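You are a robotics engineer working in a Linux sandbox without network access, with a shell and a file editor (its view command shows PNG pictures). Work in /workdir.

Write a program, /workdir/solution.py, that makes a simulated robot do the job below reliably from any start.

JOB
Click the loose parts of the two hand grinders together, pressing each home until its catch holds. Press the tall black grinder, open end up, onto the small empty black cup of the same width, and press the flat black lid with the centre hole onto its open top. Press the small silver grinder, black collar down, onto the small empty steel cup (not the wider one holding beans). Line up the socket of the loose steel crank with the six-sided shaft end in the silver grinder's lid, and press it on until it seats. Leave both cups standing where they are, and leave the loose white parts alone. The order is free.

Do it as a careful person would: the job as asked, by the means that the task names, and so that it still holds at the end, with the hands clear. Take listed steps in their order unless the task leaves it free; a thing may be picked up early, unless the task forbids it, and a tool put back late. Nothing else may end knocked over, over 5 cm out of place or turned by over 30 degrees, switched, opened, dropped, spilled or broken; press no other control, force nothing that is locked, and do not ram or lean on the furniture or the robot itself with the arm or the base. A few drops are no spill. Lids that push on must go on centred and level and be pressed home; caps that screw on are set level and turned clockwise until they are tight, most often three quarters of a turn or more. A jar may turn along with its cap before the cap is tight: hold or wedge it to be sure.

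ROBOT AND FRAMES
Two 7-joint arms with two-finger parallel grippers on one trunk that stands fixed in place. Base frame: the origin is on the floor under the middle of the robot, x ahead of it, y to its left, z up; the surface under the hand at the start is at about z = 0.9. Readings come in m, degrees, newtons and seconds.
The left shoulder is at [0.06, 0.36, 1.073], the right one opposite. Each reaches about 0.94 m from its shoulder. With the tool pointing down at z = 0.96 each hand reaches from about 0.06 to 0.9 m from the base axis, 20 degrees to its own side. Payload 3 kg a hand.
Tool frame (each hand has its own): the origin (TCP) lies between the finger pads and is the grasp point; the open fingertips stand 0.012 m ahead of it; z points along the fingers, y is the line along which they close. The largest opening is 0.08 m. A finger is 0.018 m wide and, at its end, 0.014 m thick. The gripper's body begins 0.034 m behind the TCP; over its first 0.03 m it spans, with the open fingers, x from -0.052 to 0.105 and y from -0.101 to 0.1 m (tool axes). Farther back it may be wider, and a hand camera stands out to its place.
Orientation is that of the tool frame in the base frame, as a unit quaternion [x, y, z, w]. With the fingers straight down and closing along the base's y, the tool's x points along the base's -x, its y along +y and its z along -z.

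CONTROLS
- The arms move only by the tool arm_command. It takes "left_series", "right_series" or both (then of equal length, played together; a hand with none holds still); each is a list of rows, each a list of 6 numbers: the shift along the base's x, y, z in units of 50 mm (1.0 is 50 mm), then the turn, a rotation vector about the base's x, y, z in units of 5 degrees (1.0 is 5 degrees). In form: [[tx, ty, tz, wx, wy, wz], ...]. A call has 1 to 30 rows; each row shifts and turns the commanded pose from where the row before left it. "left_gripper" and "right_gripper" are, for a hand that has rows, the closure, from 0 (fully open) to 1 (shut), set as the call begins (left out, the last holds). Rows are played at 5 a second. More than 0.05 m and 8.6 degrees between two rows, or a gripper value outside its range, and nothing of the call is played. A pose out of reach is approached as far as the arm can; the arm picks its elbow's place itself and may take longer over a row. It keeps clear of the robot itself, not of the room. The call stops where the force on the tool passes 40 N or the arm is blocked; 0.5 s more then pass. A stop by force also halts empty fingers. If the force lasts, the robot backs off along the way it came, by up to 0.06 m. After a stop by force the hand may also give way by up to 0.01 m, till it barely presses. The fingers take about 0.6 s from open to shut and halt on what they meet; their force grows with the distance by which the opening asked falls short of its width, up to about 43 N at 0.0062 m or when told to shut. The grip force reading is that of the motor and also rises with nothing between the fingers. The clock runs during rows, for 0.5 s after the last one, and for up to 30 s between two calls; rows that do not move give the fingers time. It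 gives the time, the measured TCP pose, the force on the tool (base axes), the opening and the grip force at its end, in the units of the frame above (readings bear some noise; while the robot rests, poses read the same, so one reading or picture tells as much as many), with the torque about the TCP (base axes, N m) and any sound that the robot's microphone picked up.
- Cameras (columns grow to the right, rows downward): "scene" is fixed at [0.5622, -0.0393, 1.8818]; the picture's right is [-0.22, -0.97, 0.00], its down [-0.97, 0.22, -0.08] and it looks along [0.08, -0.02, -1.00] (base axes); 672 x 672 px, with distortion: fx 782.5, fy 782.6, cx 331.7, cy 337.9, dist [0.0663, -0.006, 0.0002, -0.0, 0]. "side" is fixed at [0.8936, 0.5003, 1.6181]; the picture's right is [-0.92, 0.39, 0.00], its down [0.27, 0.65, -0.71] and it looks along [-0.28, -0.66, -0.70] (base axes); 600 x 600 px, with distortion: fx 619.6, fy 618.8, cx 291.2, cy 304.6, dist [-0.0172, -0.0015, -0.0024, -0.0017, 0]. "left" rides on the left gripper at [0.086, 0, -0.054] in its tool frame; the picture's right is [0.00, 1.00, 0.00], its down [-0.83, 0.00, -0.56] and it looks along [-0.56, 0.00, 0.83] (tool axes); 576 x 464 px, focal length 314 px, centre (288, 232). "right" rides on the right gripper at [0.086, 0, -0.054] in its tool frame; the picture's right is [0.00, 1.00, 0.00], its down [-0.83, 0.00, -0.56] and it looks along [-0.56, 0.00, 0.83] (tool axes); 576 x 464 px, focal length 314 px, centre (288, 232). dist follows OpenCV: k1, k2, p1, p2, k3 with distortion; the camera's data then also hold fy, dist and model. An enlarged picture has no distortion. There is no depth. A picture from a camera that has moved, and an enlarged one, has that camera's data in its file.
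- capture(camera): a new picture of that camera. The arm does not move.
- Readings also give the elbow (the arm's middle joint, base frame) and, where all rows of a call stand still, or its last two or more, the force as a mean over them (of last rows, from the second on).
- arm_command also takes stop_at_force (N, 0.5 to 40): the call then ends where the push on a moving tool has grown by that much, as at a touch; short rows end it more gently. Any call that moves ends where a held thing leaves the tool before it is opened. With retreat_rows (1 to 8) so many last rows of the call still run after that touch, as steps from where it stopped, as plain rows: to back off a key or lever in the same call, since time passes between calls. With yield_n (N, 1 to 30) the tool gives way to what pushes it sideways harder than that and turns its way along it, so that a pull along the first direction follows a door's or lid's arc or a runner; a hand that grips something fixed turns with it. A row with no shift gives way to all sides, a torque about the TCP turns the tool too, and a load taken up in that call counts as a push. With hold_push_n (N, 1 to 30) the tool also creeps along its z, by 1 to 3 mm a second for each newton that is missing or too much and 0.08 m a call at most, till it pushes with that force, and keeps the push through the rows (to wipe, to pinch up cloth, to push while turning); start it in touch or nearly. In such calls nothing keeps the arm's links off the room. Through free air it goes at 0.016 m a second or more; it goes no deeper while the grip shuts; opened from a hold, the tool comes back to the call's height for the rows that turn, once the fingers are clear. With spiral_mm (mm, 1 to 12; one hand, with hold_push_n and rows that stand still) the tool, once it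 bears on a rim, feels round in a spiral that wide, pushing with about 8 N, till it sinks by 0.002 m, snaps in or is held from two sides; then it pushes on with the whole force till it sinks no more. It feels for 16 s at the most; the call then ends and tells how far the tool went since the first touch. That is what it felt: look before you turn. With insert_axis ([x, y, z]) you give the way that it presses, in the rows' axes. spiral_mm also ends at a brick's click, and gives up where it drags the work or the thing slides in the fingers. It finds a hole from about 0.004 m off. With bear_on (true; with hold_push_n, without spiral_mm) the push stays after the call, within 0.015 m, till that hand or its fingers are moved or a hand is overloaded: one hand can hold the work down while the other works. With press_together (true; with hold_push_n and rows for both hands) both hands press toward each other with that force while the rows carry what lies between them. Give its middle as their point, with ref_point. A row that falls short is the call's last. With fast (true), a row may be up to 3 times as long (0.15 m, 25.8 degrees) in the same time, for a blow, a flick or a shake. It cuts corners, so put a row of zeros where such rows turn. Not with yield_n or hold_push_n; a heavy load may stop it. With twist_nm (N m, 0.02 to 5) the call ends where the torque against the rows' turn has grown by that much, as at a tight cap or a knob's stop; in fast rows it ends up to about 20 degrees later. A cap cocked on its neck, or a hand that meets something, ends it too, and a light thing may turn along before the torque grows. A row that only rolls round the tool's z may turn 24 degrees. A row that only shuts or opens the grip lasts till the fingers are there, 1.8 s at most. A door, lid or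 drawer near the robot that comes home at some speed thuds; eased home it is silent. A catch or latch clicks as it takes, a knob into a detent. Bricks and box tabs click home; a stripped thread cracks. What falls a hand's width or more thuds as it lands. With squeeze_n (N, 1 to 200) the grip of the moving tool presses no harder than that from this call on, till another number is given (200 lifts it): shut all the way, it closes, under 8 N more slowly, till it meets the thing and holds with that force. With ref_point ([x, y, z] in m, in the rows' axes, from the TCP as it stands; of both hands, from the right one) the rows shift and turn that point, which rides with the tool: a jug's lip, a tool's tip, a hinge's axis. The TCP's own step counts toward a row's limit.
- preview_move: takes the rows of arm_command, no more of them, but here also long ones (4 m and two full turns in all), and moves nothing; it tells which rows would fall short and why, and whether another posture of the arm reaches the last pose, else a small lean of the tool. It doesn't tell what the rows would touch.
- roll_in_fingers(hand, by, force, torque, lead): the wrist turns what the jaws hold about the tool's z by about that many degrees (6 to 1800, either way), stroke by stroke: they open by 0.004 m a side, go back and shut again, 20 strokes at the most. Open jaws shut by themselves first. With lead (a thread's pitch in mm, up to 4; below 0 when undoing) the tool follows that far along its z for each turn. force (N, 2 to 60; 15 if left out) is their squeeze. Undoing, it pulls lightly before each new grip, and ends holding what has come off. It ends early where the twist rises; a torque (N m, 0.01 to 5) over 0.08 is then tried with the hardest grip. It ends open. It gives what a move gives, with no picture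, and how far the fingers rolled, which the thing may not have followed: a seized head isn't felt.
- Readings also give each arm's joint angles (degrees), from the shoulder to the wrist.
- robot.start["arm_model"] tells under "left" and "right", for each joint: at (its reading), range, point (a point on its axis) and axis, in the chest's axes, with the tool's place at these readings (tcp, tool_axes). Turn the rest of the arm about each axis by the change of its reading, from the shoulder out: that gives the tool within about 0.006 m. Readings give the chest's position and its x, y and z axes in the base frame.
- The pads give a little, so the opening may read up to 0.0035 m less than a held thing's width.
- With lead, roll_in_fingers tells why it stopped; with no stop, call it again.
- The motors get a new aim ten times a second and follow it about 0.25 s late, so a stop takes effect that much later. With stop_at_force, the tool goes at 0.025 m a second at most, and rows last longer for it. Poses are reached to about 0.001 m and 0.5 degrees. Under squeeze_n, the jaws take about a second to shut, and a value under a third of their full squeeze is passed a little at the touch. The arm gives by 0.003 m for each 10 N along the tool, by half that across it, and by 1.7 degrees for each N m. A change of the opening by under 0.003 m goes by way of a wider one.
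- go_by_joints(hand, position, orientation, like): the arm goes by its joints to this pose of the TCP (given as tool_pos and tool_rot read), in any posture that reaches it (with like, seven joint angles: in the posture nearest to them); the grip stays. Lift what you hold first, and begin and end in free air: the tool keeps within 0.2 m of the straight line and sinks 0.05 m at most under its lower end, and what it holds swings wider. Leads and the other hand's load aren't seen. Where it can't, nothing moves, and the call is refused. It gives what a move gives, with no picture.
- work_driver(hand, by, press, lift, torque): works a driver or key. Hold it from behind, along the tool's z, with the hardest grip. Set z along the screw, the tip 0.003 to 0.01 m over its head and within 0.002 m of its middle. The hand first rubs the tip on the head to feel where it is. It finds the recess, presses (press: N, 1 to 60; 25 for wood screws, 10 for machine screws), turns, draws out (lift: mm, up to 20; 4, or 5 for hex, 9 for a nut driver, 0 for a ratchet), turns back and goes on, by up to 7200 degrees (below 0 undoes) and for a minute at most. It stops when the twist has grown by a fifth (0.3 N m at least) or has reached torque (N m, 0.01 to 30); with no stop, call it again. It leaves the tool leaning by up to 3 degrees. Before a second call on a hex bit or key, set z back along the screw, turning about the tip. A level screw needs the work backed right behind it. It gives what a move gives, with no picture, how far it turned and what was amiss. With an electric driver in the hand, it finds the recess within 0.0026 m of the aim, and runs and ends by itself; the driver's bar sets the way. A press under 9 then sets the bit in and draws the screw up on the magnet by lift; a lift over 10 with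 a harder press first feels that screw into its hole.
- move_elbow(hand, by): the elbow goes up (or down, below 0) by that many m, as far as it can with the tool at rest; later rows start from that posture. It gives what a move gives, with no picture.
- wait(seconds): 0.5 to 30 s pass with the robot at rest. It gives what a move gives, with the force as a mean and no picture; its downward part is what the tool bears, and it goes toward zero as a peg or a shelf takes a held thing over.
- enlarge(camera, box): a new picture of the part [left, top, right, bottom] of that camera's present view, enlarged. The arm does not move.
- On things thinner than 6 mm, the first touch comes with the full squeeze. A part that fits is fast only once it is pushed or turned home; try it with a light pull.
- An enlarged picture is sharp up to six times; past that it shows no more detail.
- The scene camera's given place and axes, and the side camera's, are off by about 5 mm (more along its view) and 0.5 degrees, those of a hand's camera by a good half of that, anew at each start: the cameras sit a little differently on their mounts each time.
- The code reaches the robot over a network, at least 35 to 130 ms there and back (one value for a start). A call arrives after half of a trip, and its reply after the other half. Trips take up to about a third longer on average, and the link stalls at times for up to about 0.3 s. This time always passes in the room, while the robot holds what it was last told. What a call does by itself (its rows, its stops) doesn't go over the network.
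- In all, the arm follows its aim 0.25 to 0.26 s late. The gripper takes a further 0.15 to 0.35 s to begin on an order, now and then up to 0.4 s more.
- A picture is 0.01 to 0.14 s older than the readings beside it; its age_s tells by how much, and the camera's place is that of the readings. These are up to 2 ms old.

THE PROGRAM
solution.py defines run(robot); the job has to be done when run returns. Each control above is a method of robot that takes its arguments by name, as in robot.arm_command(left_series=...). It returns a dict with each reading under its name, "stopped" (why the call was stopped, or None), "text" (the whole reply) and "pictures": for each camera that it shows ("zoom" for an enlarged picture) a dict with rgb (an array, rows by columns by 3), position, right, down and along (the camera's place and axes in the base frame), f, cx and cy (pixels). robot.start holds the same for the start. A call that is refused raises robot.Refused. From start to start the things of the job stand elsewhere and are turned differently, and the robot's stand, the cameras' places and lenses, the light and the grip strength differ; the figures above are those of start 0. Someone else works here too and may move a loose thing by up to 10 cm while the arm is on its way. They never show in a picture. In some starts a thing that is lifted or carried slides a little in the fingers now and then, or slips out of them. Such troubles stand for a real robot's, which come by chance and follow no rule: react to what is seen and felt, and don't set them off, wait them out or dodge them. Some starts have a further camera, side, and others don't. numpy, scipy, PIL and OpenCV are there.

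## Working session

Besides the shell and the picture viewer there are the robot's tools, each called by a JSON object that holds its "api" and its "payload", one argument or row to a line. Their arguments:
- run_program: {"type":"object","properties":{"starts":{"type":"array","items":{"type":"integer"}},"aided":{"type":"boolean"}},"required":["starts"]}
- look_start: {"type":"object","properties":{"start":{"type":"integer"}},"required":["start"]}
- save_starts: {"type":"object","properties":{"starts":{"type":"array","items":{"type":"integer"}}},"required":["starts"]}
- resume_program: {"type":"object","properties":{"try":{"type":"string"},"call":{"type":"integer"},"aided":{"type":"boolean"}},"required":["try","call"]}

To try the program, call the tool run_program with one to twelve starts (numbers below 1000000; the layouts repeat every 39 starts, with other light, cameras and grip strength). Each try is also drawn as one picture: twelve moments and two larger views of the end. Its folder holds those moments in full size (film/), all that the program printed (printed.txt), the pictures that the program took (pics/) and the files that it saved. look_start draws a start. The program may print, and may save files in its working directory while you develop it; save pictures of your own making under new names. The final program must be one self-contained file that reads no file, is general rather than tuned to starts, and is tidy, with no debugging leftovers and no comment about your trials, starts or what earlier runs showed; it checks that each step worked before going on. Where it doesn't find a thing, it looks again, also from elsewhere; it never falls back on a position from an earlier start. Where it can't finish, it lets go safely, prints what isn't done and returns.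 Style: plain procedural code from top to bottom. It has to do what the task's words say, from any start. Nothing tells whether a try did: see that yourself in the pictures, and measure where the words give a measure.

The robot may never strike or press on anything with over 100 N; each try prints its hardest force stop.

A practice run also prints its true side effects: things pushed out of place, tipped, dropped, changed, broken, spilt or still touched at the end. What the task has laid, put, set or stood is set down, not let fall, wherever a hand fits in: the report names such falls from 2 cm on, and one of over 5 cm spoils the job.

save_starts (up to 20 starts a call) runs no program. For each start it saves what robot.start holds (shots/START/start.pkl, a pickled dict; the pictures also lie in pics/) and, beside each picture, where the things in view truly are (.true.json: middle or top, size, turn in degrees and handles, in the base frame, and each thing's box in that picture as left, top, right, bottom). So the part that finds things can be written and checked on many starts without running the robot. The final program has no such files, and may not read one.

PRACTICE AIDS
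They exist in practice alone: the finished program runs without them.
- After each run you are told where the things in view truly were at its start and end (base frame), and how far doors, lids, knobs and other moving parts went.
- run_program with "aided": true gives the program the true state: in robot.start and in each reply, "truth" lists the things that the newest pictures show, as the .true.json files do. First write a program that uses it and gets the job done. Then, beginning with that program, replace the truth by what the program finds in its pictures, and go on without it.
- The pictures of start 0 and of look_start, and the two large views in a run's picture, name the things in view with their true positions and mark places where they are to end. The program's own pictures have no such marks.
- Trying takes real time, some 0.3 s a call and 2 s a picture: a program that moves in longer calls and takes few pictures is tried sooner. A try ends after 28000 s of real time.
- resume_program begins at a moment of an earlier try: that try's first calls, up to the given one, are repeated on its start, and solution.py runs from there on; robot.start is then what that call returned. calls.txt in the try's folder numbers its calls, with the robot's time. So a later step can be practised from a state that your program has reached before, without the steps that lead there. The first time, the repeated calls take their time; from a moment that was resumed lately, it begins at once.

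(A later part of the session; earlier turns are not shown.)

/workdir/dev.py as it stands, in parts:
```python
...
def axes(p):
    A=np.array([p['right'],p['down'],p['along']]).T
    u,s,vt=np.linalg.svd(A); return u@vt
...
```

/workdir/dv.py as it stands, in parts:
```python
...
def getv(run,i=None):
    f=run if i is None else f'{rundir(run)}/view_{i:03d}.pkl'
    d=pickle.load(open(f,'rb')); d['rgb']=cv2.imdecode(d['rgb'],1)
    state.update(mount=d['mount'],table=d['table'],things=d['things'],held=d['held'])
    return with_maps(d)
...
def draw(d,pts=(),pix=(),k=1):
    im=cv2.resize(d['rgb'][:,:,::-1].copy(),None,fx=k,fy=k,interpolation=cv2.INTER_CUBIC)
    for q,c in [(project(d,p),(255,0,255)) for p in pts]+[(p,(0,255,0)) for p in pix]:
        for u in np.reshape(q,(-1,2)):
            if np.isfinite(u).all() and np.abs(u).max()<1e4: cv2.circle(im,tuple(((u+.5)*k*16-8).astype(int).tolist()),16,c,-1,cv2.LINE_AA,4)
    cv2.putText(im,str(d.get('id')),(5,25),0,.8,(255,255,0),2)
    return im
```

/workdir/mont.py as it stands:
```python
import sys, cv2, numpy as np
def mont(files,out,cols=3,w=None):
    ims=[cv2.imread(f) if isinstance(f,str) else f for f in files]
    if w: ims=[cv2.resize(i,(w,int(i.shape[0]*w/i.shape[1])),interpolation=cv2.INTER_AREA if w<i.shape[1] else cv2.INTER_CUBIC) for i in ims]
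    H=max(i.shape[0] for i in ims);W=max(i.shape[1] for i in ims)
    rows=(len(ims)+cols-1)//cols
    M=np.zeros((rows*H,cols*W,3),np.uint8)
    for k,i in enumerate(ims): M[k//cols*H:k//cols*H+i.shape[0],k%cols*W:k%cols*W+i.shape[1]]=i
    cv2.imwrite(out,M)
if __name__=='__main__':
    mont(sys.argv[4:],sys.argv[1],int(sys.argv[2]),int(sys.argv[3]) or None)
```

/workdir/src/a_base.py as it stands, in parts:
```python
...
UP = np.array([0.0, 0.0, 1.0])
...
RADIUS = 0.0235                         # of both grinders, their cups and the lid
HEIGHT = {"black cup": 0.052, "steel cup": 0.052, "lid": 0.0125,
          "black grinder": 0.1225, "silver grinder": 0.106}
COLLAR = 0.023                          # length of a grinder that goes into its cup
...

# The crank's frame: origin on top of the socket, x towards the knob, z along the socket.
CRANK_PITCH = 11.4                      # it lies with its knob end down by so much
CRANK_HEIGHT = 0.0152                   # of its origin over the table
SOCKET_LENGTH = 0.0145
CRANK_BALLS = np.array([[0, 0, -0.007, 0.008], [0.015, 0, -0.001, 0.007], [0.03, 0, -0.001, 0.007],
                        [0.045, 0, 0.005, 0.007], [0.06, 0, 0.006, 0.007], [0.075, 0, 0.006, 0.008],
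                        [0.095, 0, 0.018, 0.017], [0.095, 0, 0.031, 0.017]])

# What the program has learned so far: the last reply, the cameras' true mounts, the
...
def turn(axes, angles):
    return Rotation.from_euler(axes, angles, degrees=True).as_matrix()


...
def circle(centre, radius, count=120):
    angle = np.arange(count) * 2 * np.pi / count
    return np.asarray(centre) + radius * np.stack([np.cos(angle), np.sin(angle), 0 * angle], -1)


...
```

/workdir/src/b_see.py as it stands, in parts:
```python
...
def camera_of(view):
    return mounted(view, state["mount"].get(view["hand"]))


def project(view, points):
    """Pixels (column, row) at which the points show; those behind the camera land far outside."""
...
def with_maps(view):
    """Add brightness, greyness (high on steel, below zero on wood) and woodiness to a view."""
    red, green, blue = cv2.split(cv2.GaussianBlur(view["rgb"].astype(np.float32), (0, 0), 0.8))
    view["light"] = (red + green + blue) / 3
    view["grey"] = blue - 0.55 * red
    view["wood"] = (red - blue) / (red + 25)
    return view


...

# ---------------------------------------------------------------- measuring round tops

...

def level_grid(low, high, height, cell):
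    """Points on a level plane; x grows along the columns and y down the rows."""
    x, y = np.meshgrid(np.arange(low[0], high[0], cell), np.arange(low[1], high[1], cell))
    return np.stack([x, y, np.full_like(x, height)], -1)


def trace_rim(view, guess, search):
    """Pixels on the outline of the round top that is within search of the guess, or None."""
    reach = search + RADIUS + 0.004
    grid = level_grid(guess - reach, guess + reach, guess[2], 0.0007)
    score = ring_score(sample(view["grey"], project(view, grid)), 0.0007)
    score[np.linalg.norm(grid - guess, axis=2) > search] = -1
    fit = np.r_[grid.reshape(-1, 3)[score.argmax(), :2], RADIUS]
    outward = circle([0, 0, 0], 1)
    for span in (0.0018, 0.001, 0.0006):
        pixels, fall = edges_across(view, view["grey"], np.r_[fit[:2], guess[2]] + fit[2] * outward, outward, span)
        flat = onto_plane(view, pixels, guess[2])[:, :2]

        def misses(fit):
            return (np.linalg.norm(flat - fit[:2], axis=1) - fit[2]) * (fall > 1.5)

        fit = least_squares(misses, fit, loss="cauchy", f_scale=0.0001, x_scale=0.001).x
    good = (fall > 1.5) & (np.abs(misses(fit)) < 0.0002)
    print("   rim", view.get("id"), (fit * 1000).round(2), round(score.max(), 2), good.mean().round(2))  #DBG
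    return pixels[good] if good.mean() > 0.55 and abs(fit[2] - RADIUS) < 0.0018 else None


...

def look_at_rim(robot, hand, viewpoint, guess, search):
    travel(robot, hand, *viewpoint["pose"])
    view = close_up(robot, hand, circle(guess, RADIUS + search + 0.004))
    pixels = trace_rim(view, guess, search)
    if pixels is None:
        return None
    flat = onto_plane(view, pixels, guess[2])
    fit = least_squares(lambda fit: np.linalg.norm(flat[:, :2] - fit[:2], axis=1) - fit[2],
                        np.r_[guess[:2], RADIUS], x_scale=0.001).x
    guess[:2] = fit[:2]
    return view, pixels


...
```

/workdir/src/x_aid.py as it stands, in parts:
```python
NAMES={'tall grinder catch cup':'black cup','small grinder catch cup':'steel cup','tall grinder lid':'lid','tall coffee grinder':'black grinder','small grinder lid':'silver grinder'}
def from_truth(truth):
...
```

View /workdir/v/m1.png

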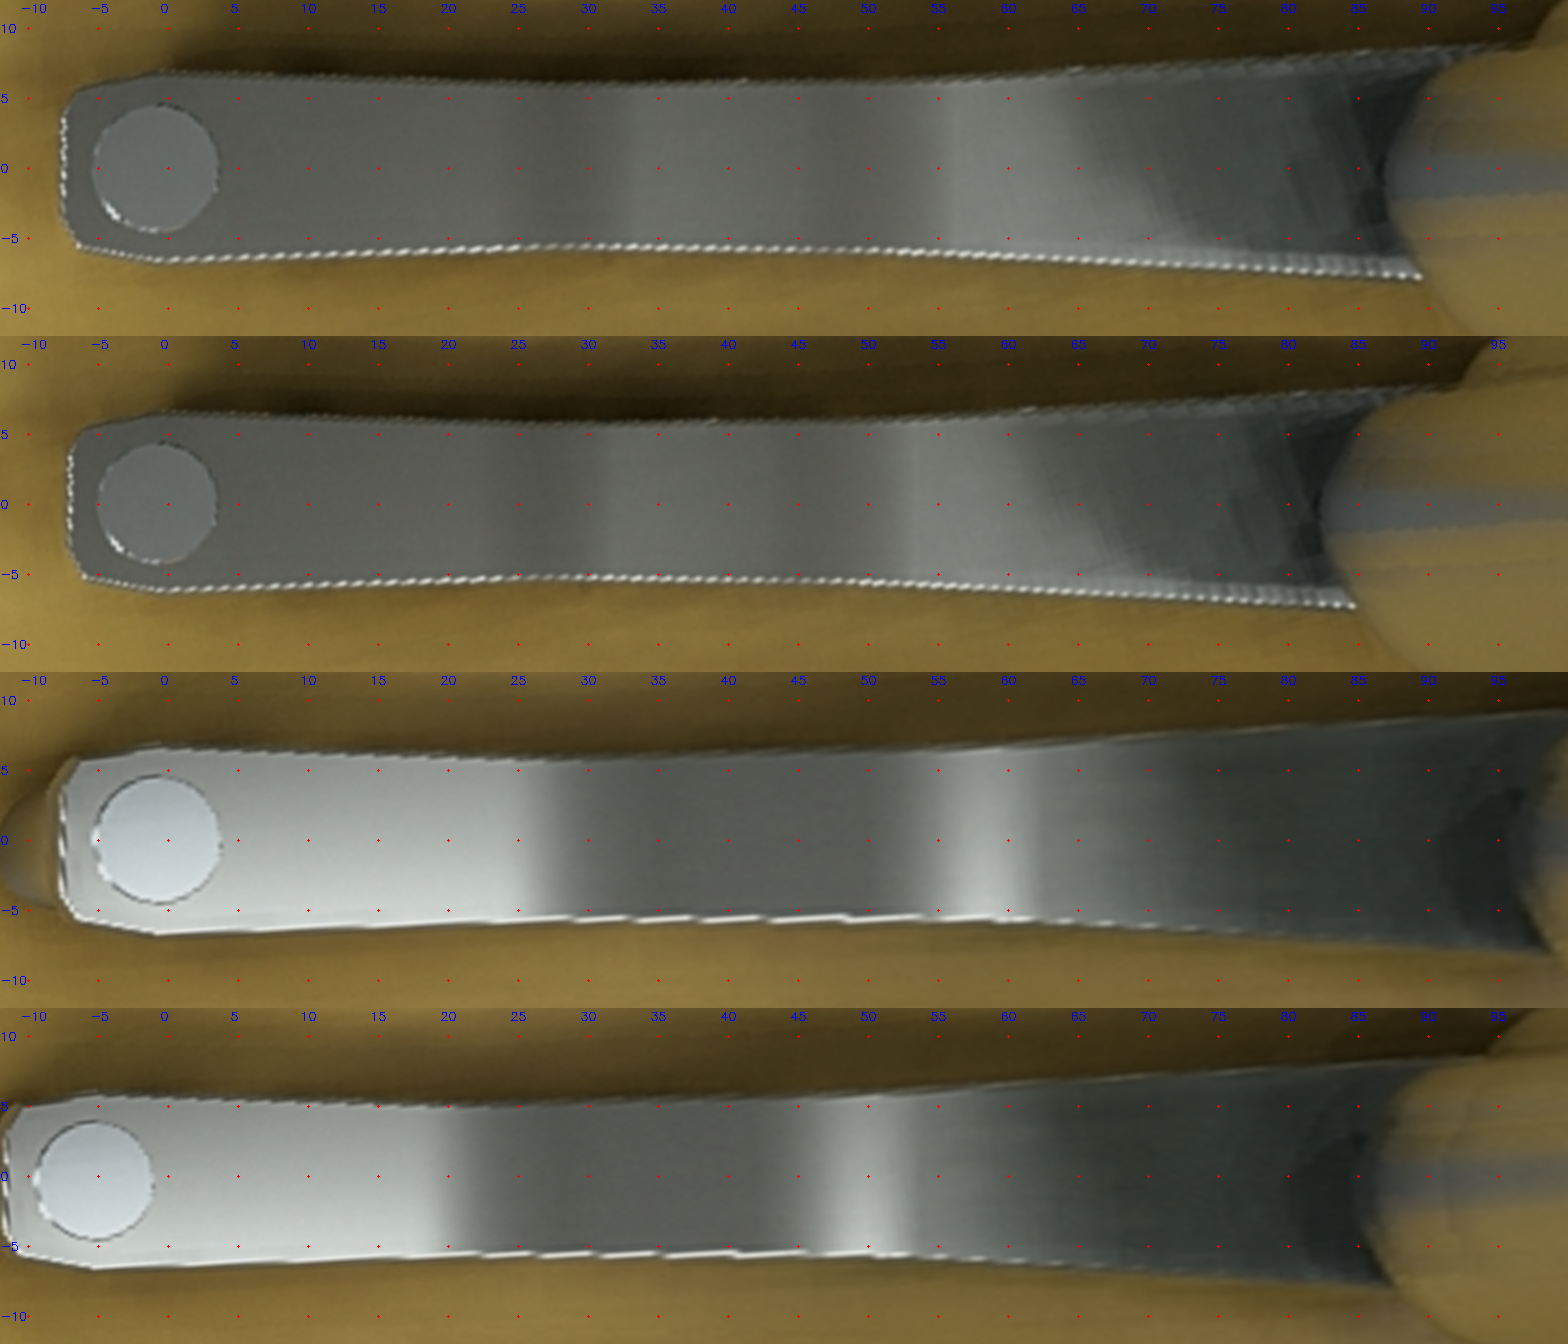

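```bash
cd /workdir; python3 - <<'EOF'
import re
s=open('src/b_see.py').read()
a=s.index('# ---------------------------------------------------------------- measuring round tops')
b=s.index('def level_grid')
c=s.index('def trace_rim')
d=s.index('    outward = circle([0, 0, 0], 1)')
new='''# ---------------------------------------------------------------- fitting outlines

def edge_field(rgb):
    """Per pixel, twice the angle of the edge there as a vector, of length near 1 on any clear edge."""
    image = cv2.GaussianBlur(np.sqrt(rgb.astype(np.float32) + 10), (0, 0), 0.9)
    field = -((cv2.Sobel(image, cv2.CV_32F, 1, 0) + 1j * cv2.Sobel(image, cv2.CV_32F, 0, 1)) ** 2).sum(2)
    strength = np.abs(field)
    floor = 8 * np.median(strength) + 0.5
    field = field / np.sqrt((strength + floor) * (cv2.dilate(strength, np.ones((5, 5))) + floor))
    return np.dstack([field.real, field.imag]).astype(np.float32)


def ring_edges(radius, height, count=48, eye=None):
    """Edges (point, direction) round the z axis; with an eye, those on the wall that it faces."""
    outward = circle([0, 0, 0], 1, count)
    edges = np.stack([radius * outward + height * UP, np.cross(UP, outward)], 1)
    return edges if eye is None else edges[outward @ eye > radius + 0.15 * np.linalg.norm(eye[:2])]


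def line_edges(corners, step):
    """Edges (point, direction) along straight lines through the corners."""
    edges = []
    for start, end in zip(np.array(corners), np.array(corners[1:])):
        length = np.linalg.norm(end - start)
        count = max(1, round(length / step))
        edges += [[start + (end - start) * (index + 0.5) / count, (end - start) / length] for index in range(count)]
    return np.array(edges)


def wall_edges(radius, low, high, eye):
    """The two straight outlines of a round wall, as the eye sees them."""
    ahead, aside = np.arctan2(eye[1], eye[0]), np.arccos(radius / max(np.linalg.norm(eye[:2]), radius))
    feet = [radius * np.array([np.cos(angle), np.sin(angle), 0]) for angle in (ahead - aside, ahead + aside)]
    return np.vstack([line_edges([foot + low * UP, foot + high * UP], 0.004) for foot in feet])


def edge_scores(view, field, edges, places, axes):
    """For each pose, how well the edges lie on edges of the picture, from -1 to 1."""
    points, ways = (edges[:, part] @ axes.transpose(0, 2, 1) for part in (0, 1))
    pixels = project(view, places[:, None] + points)
    way = (project(view, places[:, None] + points + 0.0005 * ways) - pixels) @ [1, 1j]
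    way = (way / (np.abs(way) + 1e-9)) ** 2
    seen = cv2.remap(field, np.clip(pixels, -9, 9999).astype(np.float32), None, cv2.INTER_LINEAR)
    return (seen[..., 0] * way.real + seen[..., 1] * way.imag).mean(1)


def fit_outline(views, outline, place, axes, spread, frame=np.eye(3)):
    """The pose, and its score, at which the outline fits the views best.

    outline(eye) gives a thing's edges in its own frame. The search covers spread: three
    shifts and three turns about the thing's origin, both in the axes of the frame.
    """
    random, spread = np.random.default_rng(0), np.array(spread, float)

    def poses(trials):
        change = trials * spread
        turns = Rotation.from_rotvec(change[:, 3:] @ frame.T, degrees=True).as_matrix()
        return place + change[:, :3] @ frame.T, turns @ axes

    trials = np.vstack([np.zeros(6), random.uniform(-1, 1, (3000, 6)), random.normal(0, 0.15, (500, 6))])
    best = trials[:1]
    for blur in (0.001, 0.0005, 0.0002, 0.0):
        best_place, best_axes = (part[0] for part in poses(best[:1]))
        eyes = [(camera_of(view)[0] - best_place) @ best_axes for view in views]
        fields = [cv2.GaussianBlur(view["edges"], (0, 0), 0.3 + blur * view["f"] / np.linalg.norm(eye))
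                  for view, eye in zip(views, eyes)]
        outlines = [outline(eye) for eye in eyes]
        for _ in range(6):
            scores = np.mean([edge_scores(*one, *poses(trials)) for one in zip(views, fields, outlines)], 0)
            order = np.argsort(-scores * (1 - 0.01 * (trials ** 2).sum(1)))[:24]
            best, score = trials[order], scores[order[0]]
            first, second, third = best[random.integers(0, 24, (3, 250))]
            noise = random.normal(0, 1, (250, 6)) * (0.002 + 20 * blur) * random.uniform(0, 2, (250, 1))
            trials = np.vstack([best, first + 0.7 * (second - third) + noise])
    return (*(part[0] for part in poses(best[:1])), score)


# ---------------------------------------------------------------- measuring round tops

def trace_rim(view, name, guess, search):
    """Pixels on the outline of the round top that is within search of the guess, or None."""
    place, _, score = fit_outline([view], lambda eye: top_edges(name), guess, np.eye(3), [search, search, 0, 0, 0, 0])
    fit = np.r_[place[:2], RADIUS]
'''
lg=s[b:c]
s=s[:a]+new+s[d:]+'\n\n'+lg.rstrip()+'\n'
s=s.replace('round(score.max(), 2)','round(score, 2)')
s=s.replace('''    view["wood"] = (red - blue) / (red + 25)
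''','''    view["wood"] = (red - blue) / (red + 25)
    view["edges"] = edge_field(view["rgb"])
''')
open('src/b_see.py','w').write(s)
EOF
python3 - <<'EOF'
from dv import *
import time
def held_pose(d):
    h=d['held'][d['hand']]; q,B=d['tool']; return q+B@h['place'],B@h['axes']
def scan(ids,zs,rs,near=True):
    out=[]
    for i in ids:
        d=getv('007',i); P,A=held_pose(d); eye=(camera_of(d)[0]-P)@A
        out.append([[edge_scores(d,d['edges'],ring_edges(r/1000,z/1000,96,eye if near else None),P[None],A[None])[0] for z in zs] for r in rs])
    return np.mean(out,0)
def peaks(S,zs,rs,th=0.3):
    m=ndimage.maximum_filter(S,5)
    for a,b in zip(*np.nonzero((S==m)&(S>th))): print('  r %.2f z %.2f  %.2f'%(rs[a],zs[b],S[a,b]))
zs=np.arange(-125,2,0.2)
for name,ids in (('black',(23,24,25)),('silver',(35,36,37)),('lid',(47,48,49))):
    print(name)
    for rs in ([23.5],[21.8]):
        S=scan(ids,zs if name!='lid' else zs[-100:],rs); peaks(S,zs if name!='lid' else zs[-100:],rs)
print('lid top')
rs=np.arange(3,25,0.2); zs=np.arange(-3,1,0.2)
peaks(scan((47,48,49),zs,rs,False),zs,rs,0.25)
for i in (24,25,36,37):
    d=getv('007',i); P,A=held_pose(d); eye=(camera_of(d)[0]-P)@A
    rs=np.arange(22,25,0.1)
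    s=[edge_scores(d,d['edges'],wall_edges(r/1000,-0.08,-0.035,eye),P[None],A[None])[0] for r in rs]; print(i,rs[np.argmax(s)],max(s))
# tops on the table
for name,ids in (('black cup',(19,20)),('black grinder',(21,22)),('steel cup',(31,32)),('silver grinder',(33,34)),('lid',(44,45)),('silver grinder',(54,55))):
    S=0; rs=np.arange(2,25,0.1); zs=np.arange(-3,1.5,0.25)
    P=getv('007',ids[1]+1)['things'][name]['place']
    for i in ids:
        d=getv('007',i)
        S=S+np.array([edge_scores(d,d['edges'],ring_edges(r/1000,0,60),P+zs[:,None]*UP/1000,np.tile(np.eye(3),(len(zs),1,1))) for r in rs])/2
    print(name,P); peaks(S,zs,rs,0.4)
EOF
```

```text
black
  r 23.50 z -100.40  0.69
  r 23.50 z -99.00  0.67
  r 23.50 z -13.40  0.77
  r 23.50 z -12.80  0.77
  r 23.50 z -11.00  0.74
  r 23.50 z -10.40  0.81
  r 21.80 z -114.80  0.53
  r 21.80 z -102.80  0.56
  r 21.80 z -101.40  0.43
  r 21.80 z -13.60  0.74
  r 21.80 z -13.00  0.75
  r 21.80 z -11.00  0.80
silver
  r 23.50 z -94.20  0.32
  r 23.50 z -83.20  0.73
  r 23.50 z -20.60  0.60
  r 23.50 z -20.00  0.63
  r 23.50 z -18.20  0.61
  r 23.50 z -17.60  0.61
  r 23.50 z -7.80  0.82
  r 23.50 z -6.80  0.84
  r 23.50 z 0.40  0.60
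  r 23.50 z 1.80  0.40
  r 21.80 z -97.40  0.55
  r 21.80 z -86.20  0.52
  r 21.80 z -21.80  0.56
  r 21.80 z -19.40  0.54
  r 21.80 z -8.80  0.63
  r 21.80 z -7.80  0.48
  r 21.80 z -0.40  0.42
  r 21.80 z 1.00  0.42
lid
  r 23.50 z -6.60  0.60
  r 23.50 z -6.00  0.63
  r 23.50 z 1.00  0.57
  r 21.80 z -9.80  0.42
  r 21.80 z -8.40  0.49
  r 21.80 z -0.60  0.47
  r 21.80 z 0.60  0.32
  r 21.80 z 1.60  0.32
lid top
  r 5.80 z 0.40  0.83
  r 6.80 z -0.40  0.27
  r 8.20 z 0.40  0.44
  r 9.40 z 0.80  0.25
  r 21.20 z 0.80  0.32
  r 23.20 z 0.80  0.65
  r 24.60 z -0.20  0.37
24 23.40000000000002 0.8878886625987888
25 23.50000000000002 0.7091794383773712
36 23.50000000000002 0.4763885137441701
37 23.50000000000002 0.3841237359233116
black cup [0.6842 0.136  0.9518]
black grinder [ 0.8098 -0.0401  1.0226]
  r 20.90 z -0.25  0.81
  r 21.60 z -0.75  0.54
  r 22.00 z 1.00  0.51
  r 22.20 z -1.25  0.52
  r 22.80 z 0.75  0.60
  r 23.50 z -0.25  0.68
steel cup [ 0.7235 -0.033   0.9509]
  r 22.70 z 0.00  0.40
silver grinder [ 0.7901 -0.3001  1.0057]
  r 2.20 z -0.75  0.43
  r 2.60 z -1.50  0.52
  r 5.80 z -0.25  0.77
  r 8.20 z -0.25  0.51
  r 9.00 z 0.50  0.50
  r 23.30 z 0.00  0.80
lid [0.7696 0.23   0.9131]
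  r 5.70 z 0.00  0.89
  r 8.20 z 0.00  0.80
  r 8.90 z 0.75  0.84
  r 9.00 z -1.25  0.43
  r 20.50 z 1.25  0.56
  r 23.00 z 0.25  0.79
  r 23.20 z -2.50  0.61
silver grinder [ 0.7225 -0.0331  1.0357]
  r 2.00 z -1.75  0.42
  r 2.70 z -3.00  0.56
  r 2.70 z -1.75  0.62
  r 4.30 z 1.00  0.43
  r 4.40 z -3.00  0.44
  r 5.80 z -0.25  0.86
  r 8.20 z -0.25  0.70
  r 9.00 z 0.50  0.72
  r 9.20 z -2.00  0.48
  r 23.30 z 0.00  0.89
  r 23.70 z -2.75  0.57
```

```bash
cd /workdir; python3 - <<'EOF'
s=open('src/b_see.py').read()
a=s.index('def edge_scores')
new='''def top_edges(name):
    return np.vstack([ring_edges(radius, 0, 40) for radius in TOP_RINGS[name]])


def hexagon_edges(eye):
    """The shaft's end, with a corner on the x axis."""
    return line_edges(circle([0, 0, 0], SHAFT_CORNER, 6)[[0, 1, 2, 3, 4, 5, 0]], 0.0007)


def part_edges(name, eye):
    """The edges that the eye sees of a part, in the part's frame."""
    if name == "crank":
        sides = np.vstack([(CRANK_SIDE * [1, -1, 1])[::-1], CRANK_SIDE])
        return np.vstack([ring_edges(CAP_RADIUS, 0, 30), line_edges(sides[3:-3], 0.0015),
                          line_edges(sides[:4], 0.004), line_edges(sides[-4:], 0.004)])
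    rings = [ring_edges(radius, -depth, 64, eye) for radius, depth in SIDE_RINGS[name]]
    if name == "lid":
        return np.vstack(rings + [top_edges(name)])
    return np.vstack(rings + [wall_edges(RADIUS, COLLAR - HEIGHT[name], -0.03, eye)])


'''
s=s[:a]+new+s[a:]
s=s.replace('trace_rim(view, guess, search)\n    if','trace_rim(view, name, guess, search)\n    if')
s=s.replace('def look_at_rim(robot, hand, viewpoint, guess, search)','def look_at_rim(robot, hand, name, viewpoint, guess, search)').replace('look_at_rim(robot, hand, viewpoint,','look_at_rim(robot, hand, name, viewpoint,')
open('src/b_see.py','w').write(s)
s=open('src/a_base.py').read()
s=s.replace('''
# The crank's frame:''','''SHAFT_CORNER = 0.0032                   # from the middle of the six-sided shaft end to a corner

# The circles that show on each thing's top (radii) and round each part's wall (radius, depth).
TOP_RINGS = {"black cup": (0.0235, 0.0224), "steel cup": (0.0235, 0.0224), "black grinder": (0.0235, 0.0209),
             "silver grinder": (0.0233, 0.0082, 0.0058), "lid": (0.023, 0.0082, 0.0057)}
SIDE_RINGS = {"black grinder": ((RADIUS, 0.0107), (RADIUS, 0.0131), (RADIUS, 0.0992), (0.0218, 0.1148)),
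              "silver grinder": ((RADIUS, 0.0073), (RADIUS, 0.0179), (RADIUS, 0.0203), (RADIUS, 0.0832),
                                 (0.0218, 0.0974)),
              "lid": ((RADIUS, 0.0066),)}

# The crank's frame:''')
s=s.replace('''SOCKET_LENGTH = 0.0145
''','''SOCKET_LENGTH = 0.0145
CAP_RADIUS = 0.0045
CRANK_SIDE = np.array([[-6.9, 3.5, -0.4], [-5.5, 5.6, -0.4], [0, 6.7, -0.4], [27, 5.8, -0.4],
                       [33, 5.75, 0.8], [52, 5.9, 7.3], [76, 7.1, 7.3]]) / 1000
''')
open('src/a_base.py','w').write(s)
EOF
python3 - <<'EOF'
from dv import *
import time
def held_pose(d):
    h=d['held'][d['hand']]; q,B=d['tool']; return q+B@h['place'],B@h['axes']
ims=[]
for i in (23,24,25,35,36,37,47,48,49,59,60,61,63):
    d=getv('007',i); P,A=held_pose(d); name=d['held'][d['hand']]['name']; B=d['tool'][1]
    t=time.time()
    p,a,s=fit_outline([d],lambda eye:part_edges(name,eye),P,A,[.006,.001,.006,1,8,1],B)
    tip={'lid':-0.0125,'crank':-0.0145}.get(name) or 0.007-HEIGHT[name]
    print(i,name,'shift',((p-P)@A*1000).round(2),'tip',((p+a[:,2]*tip-P-A[:,2]*tip)@A*1000).round(2),'turn',Rotation.from_matrix(A.T@a).as_rotvec(degrees=True).round(2),round(s,2),round(time.time()-t,1))
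    eye=(camera_of(d)[0]-p)@a
    if i in (25,37,49,61): ims.append(draw(d,[p+part_edges(name,eye)[:,0]@a.T],k=1.3))
vs=[getv('007',i) for i in (56,57)]
P=np.array([0.66,-0.2283,0.9152]); A=turn('ZY',[90,11.4])
rng=np.random.default_rng(1)
for k in range(4):
  for vv in ([vs[0]],[vs[1]],vs):
    p,a,s=fit_outline(vv,lambda eye:part_edges('crank',eye),P+np.r_[rng.uniform(-.01,.01,2),0],turn('z',rng.uniform(-7,7))@A,[.012,.012,.001*(len(vv)-1),0,0,9])
    print('crank',((p-P)*1000).round(2),Rotation.from_matrix(a@A.T).as_rotvec(degrees=True).round(2),round(s,2))
ims.append(draw(vs[1],[p+part_edges('crank',None)[:,0]@a.T],k=1.3))
for i in (54,55,62):
    d=getv('007',i); P=np.array([0.72253,-0.03314,1.03567-0.002])
    for SHAFT_CORNER in (0.0026,0.0029,0.0032,0.0035):
        import dv; dv.SHAFT_CORNER=SHAFT_CORNER
        p,a,s=fit_outline([d],hexagon_edges,P,np.eye(3),[.001,.001,0,0,0,30])
        print('hex',i,SHAFT_CORNER,((p-P)*1000).round(2),Rotation.from_matrix(a).as_rotvec(degrees=True).round(1)[2],round(s,2))
ims.append(draw(d,[p+hexagon_edges(0)[:,0]@a.T],k=1.3))
mont(ims,'v/m1.png',3,600)
EOF
```

```text
23 black grinder shift [ 1.41  0.21 -0.51] tip [ 0.28 -0.03 -0.5 ] turn [-0.12  0.56 -0.94] 0.73 0.2
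24 black grinder shift [ 0.77  0.18 -0.37] tip [ 0.29 -0.1  -0.37] turn [-0.13  0.24 -0.11] 0.83 0.1
25 black grinder shift [ 1.52  0.34 -0.59] tip [-0.03 -0.09 -0.57] turn [-0.21  0.77 -0.03] 0.77 0.1
35 silver grinder shift [ 0.34  0.16 -0.57] tip [ 0.35  0.26 -0.57] turn [ 0.06 -0.01 -1.16] 0.66 0.2
36 silver grinder shift [ 0.63  0.15 -0.79] tip [ 0.28  0.24 -0.79] turn [ 0.06  0.2  -0.07] 0.7 0.1
37 silver grinder shift [ 1.3   0.21 -1.25] tip [ 0.51  0.3  -1.25] turn [0.06 0.46 0.75] 0.66 0.1
47 lid shift [-0.34 -0.02  0.7 ] tip [-0.44  0.04  0.7 ] turn [ 0.27  0.47 -0.03] 0.62 0.2
48 lid shift [ 0.39 -0.04  0.21] tip [ 0.46 -0.04  0.21] turn [-0.   -0.33 -0.07] 0.63 0.1
49 lid shift [ 0.31 -0.08  0.25] tip [ 0.37 -0.09  0.25] turn [-0.02 -0.29  0.09] 0.61 0.2
59 crank shift [-2.56  0.3   1.48] tip [-2.77  0.44  1.48] turn [0.57 0.86 0.3 ] 0.57 0.1
60 crank shift [ 0.89  0.05 -0.68] tip [ 1.42  0.16 -0.67] turn [ 0.43 -2.12  0.64] 0.59 0.1
61 crank shift [ 0.94  0.12 -0.51] tip [ 0.91  0.17 -0.51] turn [0.2  0.09 0.49] 0.61 0.1
63 crank shift [ 2.66  0.13 -1.47] tip [ 2.97  0.18 -1.46] turn [ 0.19 -1.24  0.39] 0.6 0.1
crank [ 0.14 -0.18  0.  ] [-0.   -0.    0.22] 0.73
crank [ 0.11 -0.17  0.  ] [-0.  -0.   0.2] 0.75
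crank [ 0.13 -0.18  0.13] [ 0.   -0.    0.22] 0.74
crank [ 0.15 -0.17  0.  ] [ 0.   -0.    0.26] 0.73
crank [ 0.11 -0.16  0.  ] [-0.   -0.    0.19] 0.75
crank [ 0.12 -0.18  0.09] [-0.   -0.    0.22] 0.74
crank [ 0.15 -0.17  0.  ] [0.   0.   0.26] 0.73
crank [ 0.11 -0.17  0.  ] [ 0.   -0.    0.19] 0.75
crank [ 0.13 -0.18  0.07] [ 0.   -0.    0.22] 0.74
crank [ 0.14 -0.16  0.  ] [-0.    0.    0.23] 0.73
crank [ 0.11 -0.17  0.  ] [0.  0.  0.2] 0.75
crank [ 0.13 -0.17  0.08] [ 0.   -0.    0.22] 0.74
hex 54 0.0026 [-0.32 -0.22  0.  ] 0.8 0.6
hex 54 0.0029 [-0.01 -0.02  0.  ] -0.7 0.91
hex 54 0.0032 [-0.04 -0.01  0.  ] -0.1 0.69
hex 54 0.0035 [-0.11  0.14  0.  ] 0.1 0.33
hex 55 0.0026 [0.42 0.41 0.  ] 0.6 0.61
hex 55 0.0029 [0.02 0.21 0.  ] -0.4 0.7
hex 55 0.0032 [-0.08  0.    0.  ] 2.1 0.62
hex 55 0.0035 [ 0.13 -0.14  0.  ] 0.6 0.47
hex 62 0.0026 [0.82 0.23 0.  ] 1.2 0.57
hex 62 0.0029 [ 0.93 -0.09  0.  ] -2.6 0.64
hex 62 0.0032 [0.78 0.04 0.  ] 0.8 0.69
hex 62 0.0035 [ 0.55 -0.01  0.  ] 0.8 0.56
```

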